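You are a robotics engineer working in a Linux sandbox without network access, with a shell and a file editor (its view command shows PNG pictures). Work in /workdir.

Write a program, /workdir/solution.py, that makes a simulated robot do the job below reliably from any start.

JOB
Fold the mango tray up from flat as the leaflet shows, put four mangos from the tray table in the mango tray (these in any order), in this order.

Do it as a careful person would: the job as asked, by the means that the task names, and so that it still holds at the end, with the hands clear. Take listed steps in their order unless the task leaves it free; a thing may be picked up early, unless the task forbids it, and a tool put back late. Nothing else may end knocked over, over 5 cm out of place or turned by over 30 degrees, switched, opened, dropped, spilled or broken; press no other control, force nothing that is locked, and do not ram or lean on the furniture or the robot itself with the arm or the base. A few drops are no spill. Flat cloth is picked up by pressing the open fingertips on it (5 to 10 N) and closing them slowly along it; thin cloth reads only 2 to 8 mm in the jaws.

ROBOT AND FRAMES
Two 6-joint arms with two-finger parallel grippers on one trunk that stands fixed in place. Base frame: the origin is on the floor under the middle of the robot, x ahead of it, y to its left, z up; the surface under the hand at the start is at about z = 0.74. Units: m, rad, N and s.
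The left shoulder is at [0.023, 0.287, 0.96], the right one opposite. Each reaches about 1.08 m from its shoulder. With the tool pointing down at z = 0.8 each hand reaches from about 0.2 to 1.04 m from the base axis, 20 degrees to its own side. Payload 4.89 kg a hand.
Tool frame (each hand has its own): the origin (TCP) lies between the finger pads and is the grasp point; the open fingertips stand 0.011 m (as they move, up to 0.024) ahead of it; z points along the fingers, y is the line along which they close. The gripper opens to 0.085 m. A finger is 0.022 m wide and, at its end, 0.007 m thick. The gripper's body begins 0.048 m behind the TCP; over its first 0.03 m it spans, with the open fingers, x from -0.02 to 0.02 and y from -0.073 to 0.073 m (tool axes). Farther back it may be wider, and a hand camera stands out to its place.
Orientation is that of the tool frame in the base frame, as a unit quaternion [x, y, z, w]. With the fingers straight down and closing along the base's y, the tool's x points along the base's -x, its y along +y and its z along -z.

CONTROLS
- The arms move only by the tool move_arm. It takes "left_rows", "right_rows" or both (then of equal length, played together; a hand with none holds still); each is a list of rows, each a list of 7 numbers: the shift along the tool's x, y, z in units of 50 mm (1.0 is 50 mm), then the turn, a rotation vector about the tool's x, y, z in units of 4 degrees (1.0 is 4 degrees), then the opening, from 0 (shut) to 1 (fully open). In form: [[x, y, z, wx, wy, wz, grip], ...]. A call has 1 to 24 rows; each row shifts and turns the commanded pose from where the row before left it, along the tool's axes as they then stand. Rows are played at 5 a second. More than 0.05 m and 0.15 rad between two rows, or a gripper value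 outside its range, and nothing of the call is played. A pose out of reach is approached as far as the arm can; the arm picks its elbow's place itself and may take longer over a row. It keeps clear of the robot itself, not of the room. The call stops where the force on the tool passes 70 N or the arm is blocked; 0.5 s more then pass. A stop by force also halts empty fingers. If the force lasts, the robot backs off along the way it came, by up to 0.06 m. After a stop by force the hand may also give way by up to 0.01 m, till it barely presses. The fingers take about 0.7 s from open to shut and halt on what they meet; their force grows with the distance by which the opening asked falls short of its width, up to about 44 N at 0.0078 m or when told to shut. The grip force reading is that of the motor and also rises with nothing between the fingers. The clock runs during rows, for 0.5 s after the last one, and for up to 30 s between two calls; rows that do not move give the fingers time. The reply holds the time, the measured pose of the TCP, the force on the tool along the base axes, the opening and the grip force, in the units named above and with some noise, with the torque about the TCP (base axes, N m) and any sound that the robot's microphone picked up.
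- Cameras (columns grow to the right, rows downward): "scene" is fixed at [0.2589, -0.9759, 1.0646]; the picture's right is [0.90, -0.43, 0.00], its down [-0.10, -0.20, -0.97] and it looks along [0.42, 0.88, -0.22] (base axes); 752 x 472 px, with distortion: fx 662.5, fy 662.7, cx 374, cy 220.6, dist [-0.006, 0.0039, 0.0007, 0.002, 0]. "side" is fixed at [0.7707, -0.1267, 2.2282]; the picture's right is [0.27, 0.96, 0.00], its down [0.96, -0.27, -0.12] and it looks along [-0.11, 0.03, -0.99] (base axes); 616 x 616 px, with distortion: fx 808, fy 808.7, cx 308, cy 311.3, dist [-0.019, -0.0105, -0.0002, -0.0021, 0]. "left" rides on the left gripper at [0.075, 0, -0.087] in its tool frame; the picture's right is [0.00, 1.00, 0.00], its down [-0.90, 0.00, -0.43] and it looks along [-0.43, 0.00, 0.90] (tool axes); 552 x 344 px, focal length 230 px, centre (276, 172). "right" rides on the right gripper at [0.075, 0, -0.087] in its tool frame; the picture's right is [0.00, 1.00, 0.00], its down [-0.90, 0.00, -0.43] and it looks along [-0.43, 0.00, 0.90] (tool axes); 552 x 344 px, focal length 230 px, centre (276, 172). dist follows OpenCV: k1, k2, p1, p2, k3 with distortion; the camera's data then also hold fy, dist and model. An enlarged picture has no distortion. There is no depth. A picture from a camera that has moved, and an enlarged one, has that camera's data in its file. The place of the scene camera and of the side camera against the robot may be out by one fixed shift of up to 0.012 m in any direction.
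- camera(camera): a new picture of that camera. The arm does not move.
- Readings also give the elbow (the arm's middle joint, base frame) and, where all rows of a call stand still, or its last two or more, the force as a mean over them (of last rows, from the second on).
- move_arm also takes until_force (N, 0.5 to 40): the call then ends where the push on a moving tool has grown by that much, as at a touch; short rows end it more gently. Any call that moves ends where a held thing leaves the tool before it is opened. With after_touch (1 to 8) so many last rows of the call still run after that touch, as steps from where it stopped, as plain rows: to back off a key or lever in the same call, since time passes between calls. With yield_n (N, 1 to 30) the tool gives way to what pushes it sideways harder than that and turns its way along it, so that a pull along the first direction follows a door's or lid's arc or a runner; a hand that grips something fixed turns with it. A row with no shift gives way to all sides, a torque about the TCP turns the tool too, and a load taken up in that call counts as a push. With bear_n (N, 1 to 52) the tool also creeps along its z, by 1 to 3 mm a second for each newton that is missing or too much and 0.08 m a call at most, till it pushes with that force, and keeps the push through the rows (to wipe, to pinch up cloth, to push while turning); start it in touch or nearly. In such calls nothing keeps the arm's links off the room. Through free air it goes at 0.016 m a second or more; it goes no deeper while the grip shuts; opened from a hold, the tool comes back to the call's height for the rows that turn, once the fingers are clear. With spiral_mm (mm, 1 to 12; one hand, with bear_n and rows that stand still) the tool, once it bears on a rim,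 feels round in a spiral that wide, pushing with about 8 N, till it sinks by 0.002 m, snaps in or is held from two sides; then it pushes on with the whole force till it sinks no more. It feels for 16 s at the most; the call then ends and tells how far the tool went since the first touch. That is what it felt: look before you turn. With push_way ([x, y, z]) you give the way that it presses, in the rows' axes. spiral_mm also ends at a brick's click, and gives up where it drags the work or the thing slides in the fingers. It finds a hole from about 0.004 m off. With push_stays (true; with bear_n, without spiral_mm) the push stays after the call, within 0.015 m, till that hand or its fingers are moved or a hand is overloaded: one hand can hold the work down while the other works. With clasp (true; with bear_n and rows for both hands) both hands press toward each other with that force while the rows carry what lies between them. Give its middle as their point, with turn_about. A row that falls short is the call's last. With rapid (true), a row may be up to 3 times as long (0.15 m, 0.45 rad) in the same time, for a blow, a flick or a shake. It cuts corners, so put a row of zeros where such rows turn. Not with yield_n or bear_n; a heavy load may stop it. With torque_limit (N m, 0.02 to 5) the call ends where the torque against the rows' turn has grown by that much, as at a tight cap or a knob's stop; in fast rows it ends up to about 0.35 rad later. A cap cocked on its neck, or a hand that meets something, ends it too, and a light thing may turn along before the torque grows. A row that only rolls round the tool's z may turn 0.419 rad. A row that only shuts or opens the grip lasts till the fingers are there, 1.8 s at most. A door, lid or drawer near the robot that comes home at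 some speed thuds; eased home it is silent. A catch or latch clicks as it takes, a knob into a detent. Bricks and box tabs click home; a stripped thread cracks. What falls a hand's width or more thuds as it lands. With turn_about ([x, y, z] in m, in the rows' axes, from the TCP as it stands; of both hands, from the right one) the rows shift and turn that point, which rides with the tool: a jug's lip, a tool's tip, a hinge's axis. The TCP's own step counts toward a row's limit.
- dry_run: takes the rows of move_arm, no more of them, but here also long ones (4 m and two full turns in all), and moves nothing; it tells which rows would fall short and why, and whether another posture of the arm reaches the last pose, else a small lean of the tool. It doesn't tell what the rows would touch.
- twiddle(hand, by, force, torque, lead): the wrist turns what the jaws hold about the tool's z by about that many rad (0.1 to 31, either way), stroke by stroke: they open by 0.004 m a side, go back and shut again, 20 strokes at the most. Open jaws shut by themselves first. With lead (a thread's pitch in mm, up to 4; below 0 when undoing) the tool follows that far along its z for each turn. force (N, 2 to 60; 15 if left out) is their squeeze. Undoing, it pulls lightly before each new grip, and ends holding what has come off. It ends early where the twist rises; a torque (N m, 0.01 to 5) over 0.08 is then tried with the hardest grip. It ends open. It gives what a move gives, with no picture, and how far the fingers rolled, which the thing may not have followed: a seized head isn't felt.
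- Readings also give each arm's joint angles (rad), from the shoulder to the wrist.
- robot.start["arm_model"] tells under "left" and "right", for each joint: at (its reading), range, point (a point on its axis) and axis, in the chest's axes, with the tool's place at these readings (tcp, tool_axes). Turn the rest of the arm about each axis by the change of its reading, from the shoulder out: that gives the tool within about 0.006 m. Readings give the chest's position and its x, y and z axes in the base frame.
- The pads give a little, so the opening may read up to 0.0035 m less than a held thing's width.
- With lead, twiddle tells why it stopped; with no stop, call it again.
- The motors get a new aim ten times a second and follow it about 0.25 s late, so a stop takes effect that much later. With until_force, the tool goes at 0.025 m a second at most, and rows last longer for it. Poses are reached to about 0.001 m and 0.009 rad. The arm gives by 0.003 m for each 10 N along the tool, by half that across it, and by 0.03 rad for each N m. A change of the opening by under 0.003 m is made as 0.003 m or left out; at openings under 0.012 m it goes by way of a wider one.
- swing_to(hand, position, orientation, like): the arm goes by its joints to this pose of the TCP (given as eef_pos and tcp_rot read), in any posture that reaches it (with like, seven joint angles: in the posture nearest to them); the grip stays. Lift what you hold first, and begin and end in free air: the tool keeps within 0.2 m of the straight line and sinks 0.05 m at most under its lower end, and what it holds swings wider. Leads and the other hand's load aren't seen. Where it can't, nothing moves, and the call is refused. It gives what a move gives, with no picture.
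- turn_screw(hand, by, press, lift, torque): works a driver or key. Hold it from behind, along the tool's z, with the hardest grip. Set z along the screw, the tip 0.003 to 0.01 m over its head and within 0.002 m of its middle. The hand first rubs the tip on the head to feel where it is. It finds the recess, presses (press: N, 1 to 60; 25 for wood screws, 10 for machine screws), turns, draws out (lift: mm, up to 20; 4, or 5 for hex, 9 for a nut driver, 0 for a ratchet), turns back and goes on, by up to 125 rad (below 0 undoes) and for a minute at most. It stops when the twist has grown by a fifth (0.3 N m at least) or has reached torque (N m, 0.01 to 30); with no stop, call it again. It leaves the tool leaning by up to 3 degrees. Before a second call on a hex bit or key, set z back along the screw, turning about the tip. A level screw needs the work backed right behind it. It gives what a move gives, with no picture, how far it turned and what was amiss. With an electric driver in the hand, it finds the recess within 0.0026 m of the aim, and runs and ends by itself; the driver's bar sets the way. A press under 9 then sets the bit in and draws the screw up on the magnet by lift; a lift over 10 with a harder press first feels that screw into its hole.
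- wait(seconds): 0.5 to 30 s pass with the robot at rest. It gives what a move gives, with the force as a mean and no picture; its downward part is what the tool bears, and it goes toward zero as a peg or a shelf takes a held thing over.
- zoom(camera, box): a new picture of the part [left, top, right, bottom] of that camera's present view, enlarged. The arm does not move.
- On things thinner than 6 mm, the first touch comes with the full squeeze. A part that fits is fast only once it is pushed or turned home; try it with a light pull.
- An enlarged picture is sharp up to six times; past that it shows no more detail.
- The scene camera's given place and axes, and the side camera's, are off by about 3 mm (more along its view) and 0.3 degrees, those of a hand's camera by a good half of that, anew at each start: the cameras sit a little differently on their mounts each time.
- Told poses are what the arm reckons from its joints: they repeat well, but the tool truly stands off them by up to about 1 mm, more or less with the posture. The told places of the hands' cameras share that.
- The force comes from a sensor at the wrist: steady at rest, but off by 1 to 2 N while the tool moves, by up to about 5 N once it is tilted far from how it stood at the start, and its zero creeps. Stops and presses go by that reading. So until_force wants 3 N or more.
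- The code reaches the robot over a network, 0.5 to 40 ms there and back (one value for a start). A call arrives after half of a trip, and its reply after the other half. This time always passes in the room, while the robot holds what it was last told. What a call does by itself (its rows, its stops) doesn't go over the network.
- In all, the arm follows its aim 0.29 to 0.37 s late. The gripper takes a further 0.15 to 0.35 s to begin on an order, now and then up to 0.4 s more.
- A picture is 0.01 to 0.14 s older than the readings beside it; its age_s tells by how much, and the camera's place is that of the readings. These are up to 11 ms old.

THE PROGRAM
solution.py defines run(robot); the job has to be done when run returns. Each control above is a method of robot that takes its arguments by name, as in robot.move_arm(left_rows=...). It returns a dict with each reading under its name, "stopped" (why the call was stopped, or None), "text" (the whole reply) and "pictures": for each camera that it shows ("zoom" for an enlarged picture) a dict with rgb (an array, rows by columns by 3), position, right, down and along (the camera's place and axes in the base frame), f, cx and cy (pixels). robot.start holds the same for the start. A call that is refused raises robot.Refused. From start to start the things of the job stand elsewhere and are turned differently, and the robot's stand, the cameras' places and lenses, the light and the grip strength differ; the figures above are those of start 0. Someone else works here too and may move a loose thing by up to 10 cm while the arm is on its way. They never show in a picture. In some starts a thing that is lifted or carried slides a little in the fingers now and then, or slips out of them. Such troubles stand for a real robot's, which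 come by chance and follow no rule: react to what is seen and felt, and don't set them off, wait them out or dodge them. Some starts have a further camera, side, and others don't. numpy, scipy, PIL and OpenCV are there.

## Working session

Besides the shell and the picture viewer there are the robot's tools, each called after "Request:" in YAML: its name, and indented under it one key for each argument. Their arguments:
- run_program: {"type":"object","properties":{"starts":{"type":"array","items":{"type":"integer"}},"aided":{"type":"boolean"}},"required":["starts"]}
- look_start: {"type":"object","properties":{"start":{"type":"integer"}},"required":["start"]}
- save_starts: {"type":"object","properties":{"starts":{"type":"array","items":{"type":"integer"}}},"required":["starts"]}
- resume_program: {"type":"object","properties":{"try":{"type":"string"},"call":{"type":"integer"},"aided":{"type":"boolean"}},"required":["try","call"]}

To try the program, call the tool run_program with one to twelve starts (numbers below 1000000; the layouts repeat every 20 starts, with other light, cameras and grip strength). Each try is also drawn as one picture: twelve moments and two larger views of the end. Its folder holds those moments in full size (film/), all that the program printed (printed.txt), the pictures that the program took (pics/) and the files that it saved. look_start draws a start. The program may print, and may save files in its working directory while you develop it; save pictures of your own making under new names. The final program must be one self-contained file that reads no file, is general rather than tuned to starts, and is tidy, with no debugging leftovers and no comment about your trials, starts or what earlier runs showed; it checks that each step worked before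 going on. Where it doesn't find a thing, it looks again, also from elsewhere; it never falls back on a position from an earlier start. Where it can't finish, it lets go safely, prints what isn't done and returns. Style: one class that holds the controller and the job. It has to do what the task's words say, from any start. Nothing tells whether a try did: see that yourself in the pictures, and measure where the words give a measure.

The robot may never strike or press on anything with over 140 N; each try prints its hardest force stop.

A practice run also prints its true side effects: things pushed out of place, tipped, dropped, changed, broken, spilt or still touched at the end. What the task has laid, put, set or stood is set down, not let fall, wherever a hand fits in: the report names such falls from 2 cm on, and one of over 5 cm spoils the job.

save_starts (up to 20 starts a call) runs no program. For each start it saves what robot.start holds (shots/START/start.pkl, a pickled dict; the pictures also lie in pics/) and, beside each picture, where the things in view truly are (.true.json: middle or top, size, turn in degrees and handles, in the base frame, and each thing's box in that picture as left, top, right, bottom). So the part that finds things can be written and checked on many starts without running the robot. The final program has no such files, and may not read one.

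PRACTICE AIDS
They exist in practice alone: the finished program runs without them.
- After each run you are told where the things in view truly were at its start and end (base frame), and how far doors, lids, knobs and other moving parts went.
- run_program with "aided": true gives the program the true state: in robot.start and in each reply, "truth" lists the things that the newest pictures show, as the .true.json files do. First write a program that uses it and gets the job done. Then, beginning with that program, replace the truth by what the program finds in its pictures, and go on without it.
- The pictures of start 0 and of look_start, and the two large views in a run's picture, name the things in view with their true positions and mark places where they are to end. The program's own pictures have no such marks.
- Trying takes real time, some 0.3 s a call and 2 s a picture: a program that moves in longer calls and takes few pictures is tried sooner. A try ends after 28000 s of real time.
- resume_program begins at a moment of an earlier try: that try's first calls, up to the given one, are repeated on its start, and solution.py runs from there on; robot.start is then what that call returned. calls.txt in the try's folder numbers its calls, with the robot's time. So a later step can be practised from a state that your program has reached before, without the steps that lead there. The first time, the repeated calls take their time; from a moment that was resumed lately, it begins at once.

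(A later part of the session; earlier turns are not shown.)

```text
truly, at the start (base frame, m): mango tray middle [0.587, -0.048, 0.741], turned -85.0 degrees; mango middle [0.525, 0.259, 0.765], turned -5.0 degrees; mango tray inside top [0.591, -0.048, 0.743], turned -85.0 degrees; mango middle [0.729, -0.432, 0.765], turned -42.0 degrees; mango middle [0.751, 0.351, 0.765], turned 21.0 degrees; mango middle [0.522, -0.429, 0.765], turned -21.0 degrees; mango tray left back ear middle [0.681, 0.141, 0.741], turned to 0.0 degrees (shut 90.0, open 0.0); mango tray left inner wall middle [0.565, 0.209, 0.741], turned to 0.0 degrees (shut 90.0, open 0.0); mango tray left wall top middle [0.568, 0.172, 0.741], turned to 0.0 degrees (shut 90.0, open 0.0); mango tray left outer wall middle [0.572, 0.134, 0.741], turned to 0.0 degrees (shut 90.0, open 0.0); mango tray right inner wall middle [0.61, -0.305, 0.741], turned to 0.0 degrees (shut 90.0, open 0.0); mango tray right wall top middle [0.607, -0.268, 0.741], turned to 0.0 degrees (shut 90.0, open 0.0); mango tray right front ear middle [0.494, -0.237, 0.741], turned to 0.0 degrees (shut 90.0, open 0.0); mango tray right outer wall middle [0.603, -0.23, 0.741], turned to 0.0 degrees (shut 90.0, open 0.0); leaflet middle [0.935, 0.022, 0.873], turned -109.0 degrees; mango tray right back ear middle [0.712, -0.218, 0.741], turned to 0.0 degrees (shut 90.0, open 0.0)
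truly, at the end (base frame, m): mango tray middle [0.594, -0.046, 0.741], turned -85.0 degrees; mango middle [0.583, 0.062, 0.769], turned 8.0 degrees; mango tray inside top [0.598, -0.045, 0.743], turned -85.0 degrees; mango middle [0.598, -0.156, 0.769], turned 4.0 degrees; mango middle [0.597, -0.095, 0.769], turned 3.0 degrees; mango middle [0.59, -0.019, 0.768], turned 3.0 degrees; mango tray left wall top middle [0.582, 0.099, 0.81], turned to 90.5 degrees (shut 90.0, open 0.0); mango tray right wall top middle [0.606, -0.19, 0.81], turned to 90.7 degrees (shut 90.0, open 0.0); mango tray left inner wall middle [0.583, 0.095, 0.776], turned to 88.9 degrees (shut 90.0, open 0.0); mango tray left front ear middle [0.541, 0.096, 0.775], turned to 89.6 degrees (shut 90.0, open 0.0); mango tray left outer wall middle [0.582, 0.102, 0.776], turned to 89.6 degrees (shut 90.0, open 0.0); mango tray right front ear middle [0.564, -0.194, 0.775], turned to 89.6 degrees (shut 90.0, open 0.0); mango tray right inner wall middle [0.605, -0.187, 0.776], turned to 88.8 degrees (shut 90.0, open 0.0); mango tray right outer wall middle [0.606, -0.194, 0.776], turned to 89.6 degrees (shut 90.0, open 0.0); mango tray left back ear middle [0.624, 0.102, 0.775], turned to 89.6 degrees (shut 90.0, open 0.0); mango tray right back ear middle [0.647, -0.187, 0.775], turned to 89.6 degrees (shut 90.0, open 0.0)
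truly, parts that move: mango tray left back ear turns from 90 (shut) to 0 (open) degrees: 0 at the start, -78.2 to 90.5 on the way, 89.6 at the end; mango tray left inner wall turns from 90 (shut) to 0 (open) degrees: 0 at the start, 0 to 122.6 on the way, 88.9 at the end; mango tray left wall top turns from 90 (shut) to 0 (open) degrees: 0 at the start, -0.7 to 92.5 on the way, 90.5 at the end; mango tray left outer wall turns from 90 (shut) to 0 (open) degrees: 0 at the start, 0 to 90.4 on the way, 89.6 at the end; mango tray right inner wall turns from 90 (shut) to 0 (open) degrees: 0 at the start, 0 to 138.5 on the way, 88.8 at the end; mango tray right wall top turns from 90 (shut) to 0 (open) degrees: 0 at the start, -0.5 to 91.9 on the way, 90.7 at the end; mango tray right front ear turns from 90 (shut) to 0 (open) degrees: 0 at the start, -72.9 to 90 on the way, 89.6 at the end; mango tray right outer wall turns from 90 (shut) to 0 (open) degrees: 0 at the start, -0.4 to 90.5 on the way, 89.6 at the end
The tray is folded and holds four mangos.

start 169918: the program ran to its end; ended at 465 s after 292 calls; force stops 0; side effects: none; picture: runs/075_start169918/film.png
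truly, at the start (base frame, m): mango tray middle [0.691, -0.128, 0.741], turned -95.0 degrees; mango middle [0.775, -0.417, 0.765], turned -10.0 degrees; mango tray inside top [0.695, -0.128, 0.743], turned -95.0 degrees; mango middle [0.792, 0.225, 0.765], turned -31.0 degrees; mango middle [0.589, 0.375, 0.765], turned -39.0 degrees; mango middle [0.566, -0.382, 0.765], turned 27.0 degrees; mango tray right wall top middle [0.671, -0.348, 0.741], turned to 0.0 degrees (shut 90.0, open 0.0); mango tray right outer wall middle [0.675, -0.31, 0.741], turned to 0.0 degrees (shut 90.0, open 0.0); mango tray right inner wall middle [0.668, -0.385, 0.741], turned to 0.0 degrees (shut 90.0, open 0.0); mango tray right front ear middle [0.566, -0.297, 0.741], turned to 0.0 degrees (shut 90.0, open 0.0); mango tray right back ear middle [0.784, -0.316, 0.741], turned to 0.0 degrees (shut 90.0, open 0.0); mango tray left front ear middle [0.598, 0.061, 0.741], turned to 0.0 degrees (shut 90.0, open 0.0); mango tray left wall top middle [0.71, 0.092, 0.741], turned to 0.0 degrees (shut 90.0, open 0.0); mango tray left inner wall middle [0.714, 0.13, 0.741], turned to 0.0 degrees (shut 90.0, open 0.0); mango tray left outer wall middle [0.707, 0.055, 0.741], turned to 0.0 degrees (shut 90.0, open 0.0); mango tray front wall middle [0.58, -0.118, 0.741], turned to 0.0 degrees (shut 90.0, open 0.0)
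truly, at the end (base frame, m): mango tray middle [0.691, -0.126, 0.741], turned -96.0 degrees; mango middle [0.681, -0.175, 0.769], turned -7.0 degrees; mango tray inside top [0.695, -0.127, 0.743], turned -96.0 degrees; mango middle [0.681, -0.235, 0.769], turned -8.0 degrees; mango middle [0.699, -0.019, 0.769], turned -3.0 degrees; mango middle [0.694, -0.098, 0.768], turned -4.0 degrees; mango tray right wall top middle [0.676, -0.271, 0.811], turned to 88.7 degrees (shut 90.0, open 0.0); mango tray left wall top middle [0.707, 0.018, 0.81], turned to 90.4 degrees (shut 90.0, open 0.0); mango tray right inner wall middle [0.676, -0.267, 0.777], turned to 90.8 degrees (shut 90.0, open 0.0); mango tray right outer wall middle [0.675, -0.274, 0.776], turned to 89.6 degrees (shut 90.0, open 0.0); mango tray right front ear middle [0.634, -0.266, 0.775], turned to 89.6 degrees (shut 90.0, open 0.0); mango tray left front ear middle [0.665, 0.022, 0.775], turned to 89.6 degrees (shut 90.0, open 0.0); mango tray left inner wall middle [0.706, 0.014, 0.776], turned to 89.0 degrees (shut 90.0, open 0.0); mango tray left outer wall middle [0.707, 0.021, 0.776], turned to 89.6 degrees (shut 90.0, open 0.0); mango tray right back ear middle [0.717, -0.275, 0.775], turned to 89.6 degrees (shut 90.0, open 0.0); mango tray left back ear middle [0.749, 0.013, 0.775], turned to 89.6 degrees (shut 90.0, open 0.0)
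truly, parts that move: mango tray right wall top turns from 90 (shut) to 0 (open) degrees: 0 at the start, -0.4 to 89.7 on the way, 88.7 at the end; mango tray right outer wall turns from 90 (shut) to 0 (open) degrees: 0 at the start, -0.5 to 90.4 on the way, 89.6 at the end; mango tray right inner wall turns from 90 (shut) to 0 (open) degrees: 0 at the start, 0 to 138.5 on the way, 90.8 at the end; mango tray right front ear turns from 90 (shut) to 0 (open) degrees: 0 at the start, -74.3 to 90 on the way, 89.6 at the end; mango tray right back ear turns from 90 (shut) to 0 (open) degrees: 0 at the start, -78.3 to 90 on the way, 89.6 at the end; mango tray left front ear turns from 90 (shut) to 0 (open) degrees: 0 at the start, -74.3 to 90.7 on the way, 89.6 at the end; mango tray left wall top turns from 90 (shut) to 0 (open) degrees: 0 at the start, -0.3 to 92.7 on the way, 90.4 at the end; mango tray left inner wall turns from 90 (shut) to 0 (open) degrees: 0 at the start, 0 to 122.4 on the way, 89 at the end
The tray is folded and holds four mangos.

start 270040: the program ran to its end; ended at 397 s after 256 calls; force stops 0; side effects: none; picture: runs/075_start270040/film.png
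truly, at the start (base frame, m): mango tray middle [0.588, -0.069, 0.741], turned -82.0 degrees; mango middle [0.523, -0.443, 0.765], turned -27.0 degrees; mango tray inside top [0.592, -0.069, 0.743], turned -82.0 degrees; mango middle [0.756, -0.453, 0.765], turned -27.0 degrees; mango middle [0.686, 0.275, 0.765], turned 43.0 degrees; mango middle [0.528, 0.361, 0.765], turned -14.0 degrees; mango tray right front ear middle [0.505, -0.263, 0.741], turned to 0.0 degrees (shut 90.0, open 0.0); mango tray right outer wall middle [0.614, -0.251, 0.741], turned to 0.0 degrees (shut 90.0, open 0.0); mango tray right wall top middle [0.619, -0.288, 0.741], turned to 0.0 degrees (shut 90.0, open 0.0); mango tray left outer wall middle [0.563, 0.112, 0.741], turned to 0.0 degrees (shut 90.0, open 0.0); mango tray left wall top middle [0.557, 0.149, 0.741], turned to 0.0 degrees (shut 90.0, open 0.0); mango tray left back ear middle [0.672, 0.124, 0.741], turned to 0.0 degrees (shut 90.0, open 0.0); mango tray left inner wall middle [0.552, 0.186, 0.741], turned to 0.0 degrees (shut 90.0, open 0.0); mango tray right inner wall middle [0.625, -0.325, 0.741], turned to 0.0 degrees (shut 90.0, open 0.0); mango tray left front ear middle [0.454, 0.093, 0.741], turned to 0.0 degrees (shut 90.0, open 0.0); mango tray right back ear middle [0.722, -0.232, 0.741], turned to 0.0 degrees (shut 90.0, open 0.0)
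truly, at the end (base frame, m): mango tray middle [0.593, -0.066, 0.741], turned -81.0 degrees; mango middle [0.572, 0.041, 0.769], turned 12.0 degrees; mango tray inside top [0.597, -0.065, 0.743], turned -81.0 degrees; mango middle [0.606, -0.175, 0.769], turned 9.0 degrees; mango middle [0.6, -0.115, 0.769], turned 7.0 degrees; mango middle [0.587, -0.039, 0.768], turned 10.0 degrees; mango tray left wall top middle [0.571, 0.078, 0.811], turned to 85.1 degrees (shut 90.0, open 0.0); mango tray right wall top middle [0.615, -0.209, 0.811], turned to 89.0 degrees (shut 90.0, open 0.0); mango tray left inner wall middle [0.572, 0.074, 0.777], turned to 94.2 degrees (shut 90.0, open 0.0); mango tray left outer wall middle [0.571, 0.081, 0.776], turned to 89.6 degrees (shut 90.0, open 0.0); mango tray left front ear middle [0.53, 0.071, 0.775], turned to 89.6 degrees (shut 90.0, open 0.0); mango tray right front ear middle [0.573, -0.215, 0.775], turned to 89.6 degrees (shut 90.0, open 0.0); mango tray right inner wall middle [0.614, -0.205, 0.777], turned to 90.4 degrees (shut 90.0, open 0.0); mango tray right outer wall middle [0.615, -0.213, 0.776], turned to 89.6 degrees (shut 90.0, open 0.0); mango tray left back ear middle [0.613, 0.084, 0.775], turned to 89.6 degrees (shut 90.0, open 0.0); mango tray right back ear middle [0.656, -0.203, 0.775], turned to 89.6 degrees (shut 90.0, open 0.0)
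truly, parts that move: mango tray right front ear turns from 90 (shut) to 0 (open) degrees: 0 at the start, -78.9 to 90 on the way, 89.6 at the end; mango tray right outer wall turns from 90 (shut) to 0 (open) degrees: 0 at the start, -0.6 to 90.4 on the way, 89.6 at the end; mango tray right wall top turns from 90 (shut) to 0 (open) degrees: 0 at the start, -0.4 to 90.1 on the way, 89 at the end; mango tray left outer wall turns from 90 (shut) to 0 (open) degrees: 0 at the start, 0 to 90.4 on the way, 89.6 at the end; mango tray left wall top turns from 90 (shut) to 0 (open) degrees: 0 at the start, -0.4 to 86.9 on the way, 85.1 at the end; mango tray left back ear turns from 90 (shut) to 0 (open) degrees: 0 at the start, -78.6 to 90 on the way, 89.6 at the end; mango tray left inner wall turns from 90 (shut) to 0 (open) degrees: 0 at the start, 0 to 130.4 on the way, 94.2 at the end; mango tray right inner wall turns from 90 (shut) to 0 (open) degrees: 0 at the start, 0 to 139.1 on the way, 90.4 at the end
The tray is folded and holds four mangos.

start 381152: the program ran to its end; ended at 426 s after 273 calls; force stops 0; side effects: none; picture: runs/075_start381152/film.png
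truly, at the start (base frame, m): mango tray middle [0.698, 0.149, 0.741], turned -80.0 degrees; mango middle [0.8, 0.519, 0.765], turned -15.0 degrees; mango tray inside top [0.702, 0.15, 0.743], turned -80.0 degrees; mango middle [0.588, 0.483, 0.765], turned -7.0 degrees; mango middle [0.865, -0.222, 0.765], turned -7.0 degrees; mango middle [0.646, -0.316, 0.765], turned 19.0 degrees; mango tray left front ear middle [0.558, 0.307, 0.741], turned to 0.0 degrees (shut 90.0, open 0.0); mango tray left outer wall middle [0.666, 0.329, 0.741], turned to 0.0 degrees (shut 90.0, open 0.0); mango tray left wall top middle [0.659, 0.367, 0.741], turned to 0.0 degrees (shut 90.0, open 0.0); mango tray left inner wall middle [0.652, 0.403, 0.741], turned to 0.0 degrees (shut 90.0, open 0.0); mango tray front wall middle [0.589, 0.129, 0.741], turned to 0.0 degrees (shut 90.0, open 0.0); mango tray right front ear middle [0.623, -0.047, 0.741], turned to 0.0 degrees (shut 90.0, open 0.0); mango tray left back ear middle [0.774, 0.346, 0.741], turned to 0.0 degrees (shut 90.0, open 0.0); mango tray right wall top middle [0.738, -0.068, 0.741], turned to 0.0 degrees (shut 90.0, open 0.0); mango tray right inner wall middle [0.745, -0.105, 0.741], turned to 0.0 degrees (shut 90.0, open 0.0); mango tray right outer wall middle [0.731, -0.031, 0.741], turned to 0.0 degrees (shut 90.0, open 0.0)
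truly, at the end (base frame, m): mango tray middle [0.704, 0.149, 0.741], turned -81.0 degrees; mango middle [0.696, 0.199, 0.769], turned 10.0 degrees; mango tray inside top [0.708, 0.149, 0.743], turned -81.0 degrees; mango middle [0.681, 0.254, 0.769], turned 19.0 degrees; mango middle [0.716, 0.039, 0.769], turned 7.0 degrees; mango middle [0.704, 0.112, 0.768], turned 10.0 degrees; mango tray left wall top middle [0.681, 0.292, 0.811], turned to 87.7 degrees (shut 90.0, open 0.0); mango tray right wall top middle [0.728, 0.005, 0.811], turned to 87.3 degrees (shut 90.0, open 0.0); mango tray left inner wall middle [0.681, 0.288, 0.777], turned to 91.7 degrees (shut 90.0, open 0.0); mango tray left outer wall middle [0.68, 0.295, 0.776], turned to 89.6 degrees (shut 90.0, open 0.0); mango tray left front ear middle [0.639, 0.285, 0.775], turned to 89.6 degrees (shut 90.0, open 0.0); mango tray right front ear middle [0.687, -0.001, 0.775], turned to 89.6 degrees (shut 90.0, open 0.0); mango tray right inner wall middle [0.727, 0.009, 0.777], turned to 92.1 degrees (shut 90.0, open 0.0); mango tray right outer wall middle [0.729, 0.002, 0.776], turned to 89.6 degrees (shut 90.0, open 0.0); mango tray left back ear middle [0.722, 0.299, 0.775], turned to 89.6 degrees (shut 90.0, open 0.0); mango tray right back ear middle [0.769, 0.012, 0.775], turned to 89.6 degrees (shut 90.0, open 0.0)
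truly, parts that move: mango tray left front ear turns from 90 (shut) to 0 (open) degrees: 0 at the start, -78.8 to 90 on the way, 89.6 at the end; mango tray left outer wall turns from 90 (shut) to 0 (open) degrees: 0 at the start, 0 to 90.4 on the way, 89.6 at the end; mango tray left wall top turns from 90 (shut) to 0 (open) degrees: 0 at the start, -0.3 to 89.2 on the way, 87.7 at the end; mango tray left inner wall turns from 90 (shut) to 0 (open) degrees: 0 at the start, 0 to 131.1 on the way, 91.7 at the end; mango tray front wall turns from 90 (shut) to 0 (open) degrees: 0 at the start, 0 to 161.9 on the way, 89.2 at the end; mango tray right front ear turns from 90 (shut) to 0 (open) degrees: 0 at the start, -78.8 to 90.1 on the way, 89.6 at the end; mango tray left back ear turns from 90 (shut) to 0 (open) degrees: 0 at the start, -78.8 to 90 on the way, 89.6 at the end; mango tray right wall top turns from 90 (shut) to 0 (open) degrees: 0 at the start, -0.4 to 89.8 on the way, 87.3 at the end
The tray is folded and holds four mangos.
```

```bash
cd /workdir; python3 - <<'E'
import glob
from PIL import Image, ImageDraw
ds=sorted(glob.glob('runs/075_*'))
W,H=300,188
sheet=Image.new('RGB',(4*W,3*H))
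for i,d in enumerate(ds):
    f=sorted(glob.glob(d+'/film/*.png'))[-1]
    im=Image.open(f).convert('RGB').resize((W,H)); ImageDraw.Draw(im).text((4,H-12),d[5:],fill=(255,0,255))
    sheet.paste(im,(i%4*W,i//4*H))
sheet.save('/tmp/s.png')
E
md5sum solution.py dev/job.py; grep -n -i -E "truth|open\(|start ?[0-9]|todo|debug|trial" solution.py
```

```text
9e523a8005e7bfd42dc7113fe19ccae5  solution.py
9e523a8005e7bfd42dc7113fe19ccae5  dev/job.py
```

View /tmp/s.png

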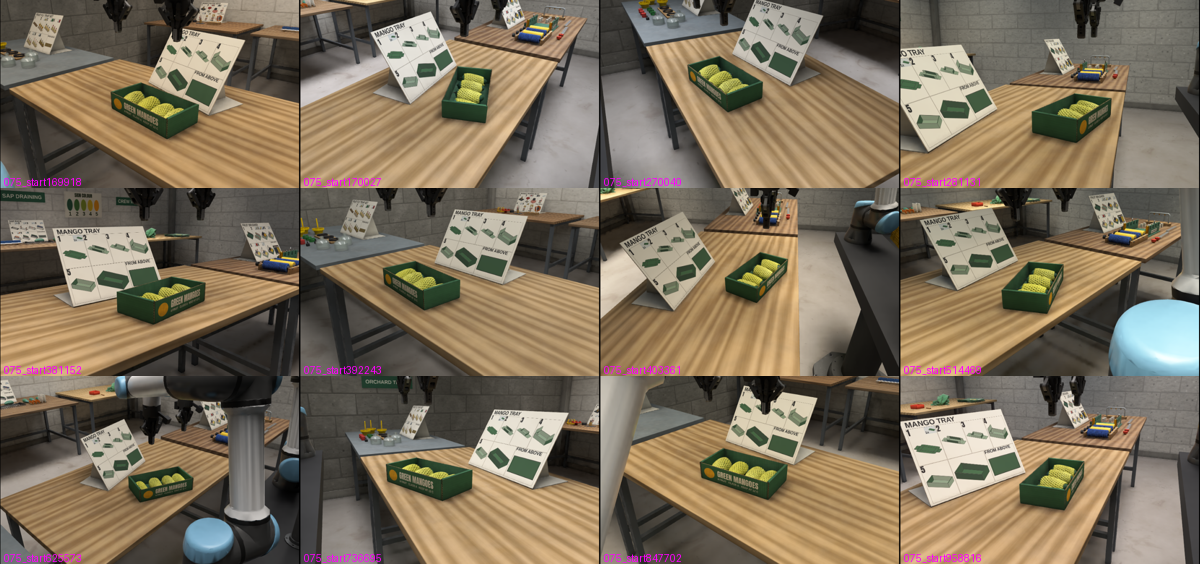

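```bash
cd /workdir; for r in 043 060 061 068 070 073 074 075; do n=$(ls -d runs/${r}_* | wc -l); ok=$(grep -l "The tray is folded and holds four mangos" runs/${r}_*/printed.txt | wc -l); echo "$r: $ok of $n"; done; grep -h -v -E "^The tray is folded|^t=" runs/060_*/printed.txt runs/075_*/printed.txt | cut -c1-120
```

```text
043: 12 of 12
060: 12 of 12
061: 12 of 12
068: 12 of 12
070: 9 of 10
073: 12 of 12
074: 12 of 12
075: 12 of 12
Folding the right ears: a mango is not where it was.
Folding the right ears: a mango is not where it was.
Folding the right ears: a mango is not where it was.
Folding the right ears: a mango is not where it was.
Folding the right end wall: a mango is not where it was.
```

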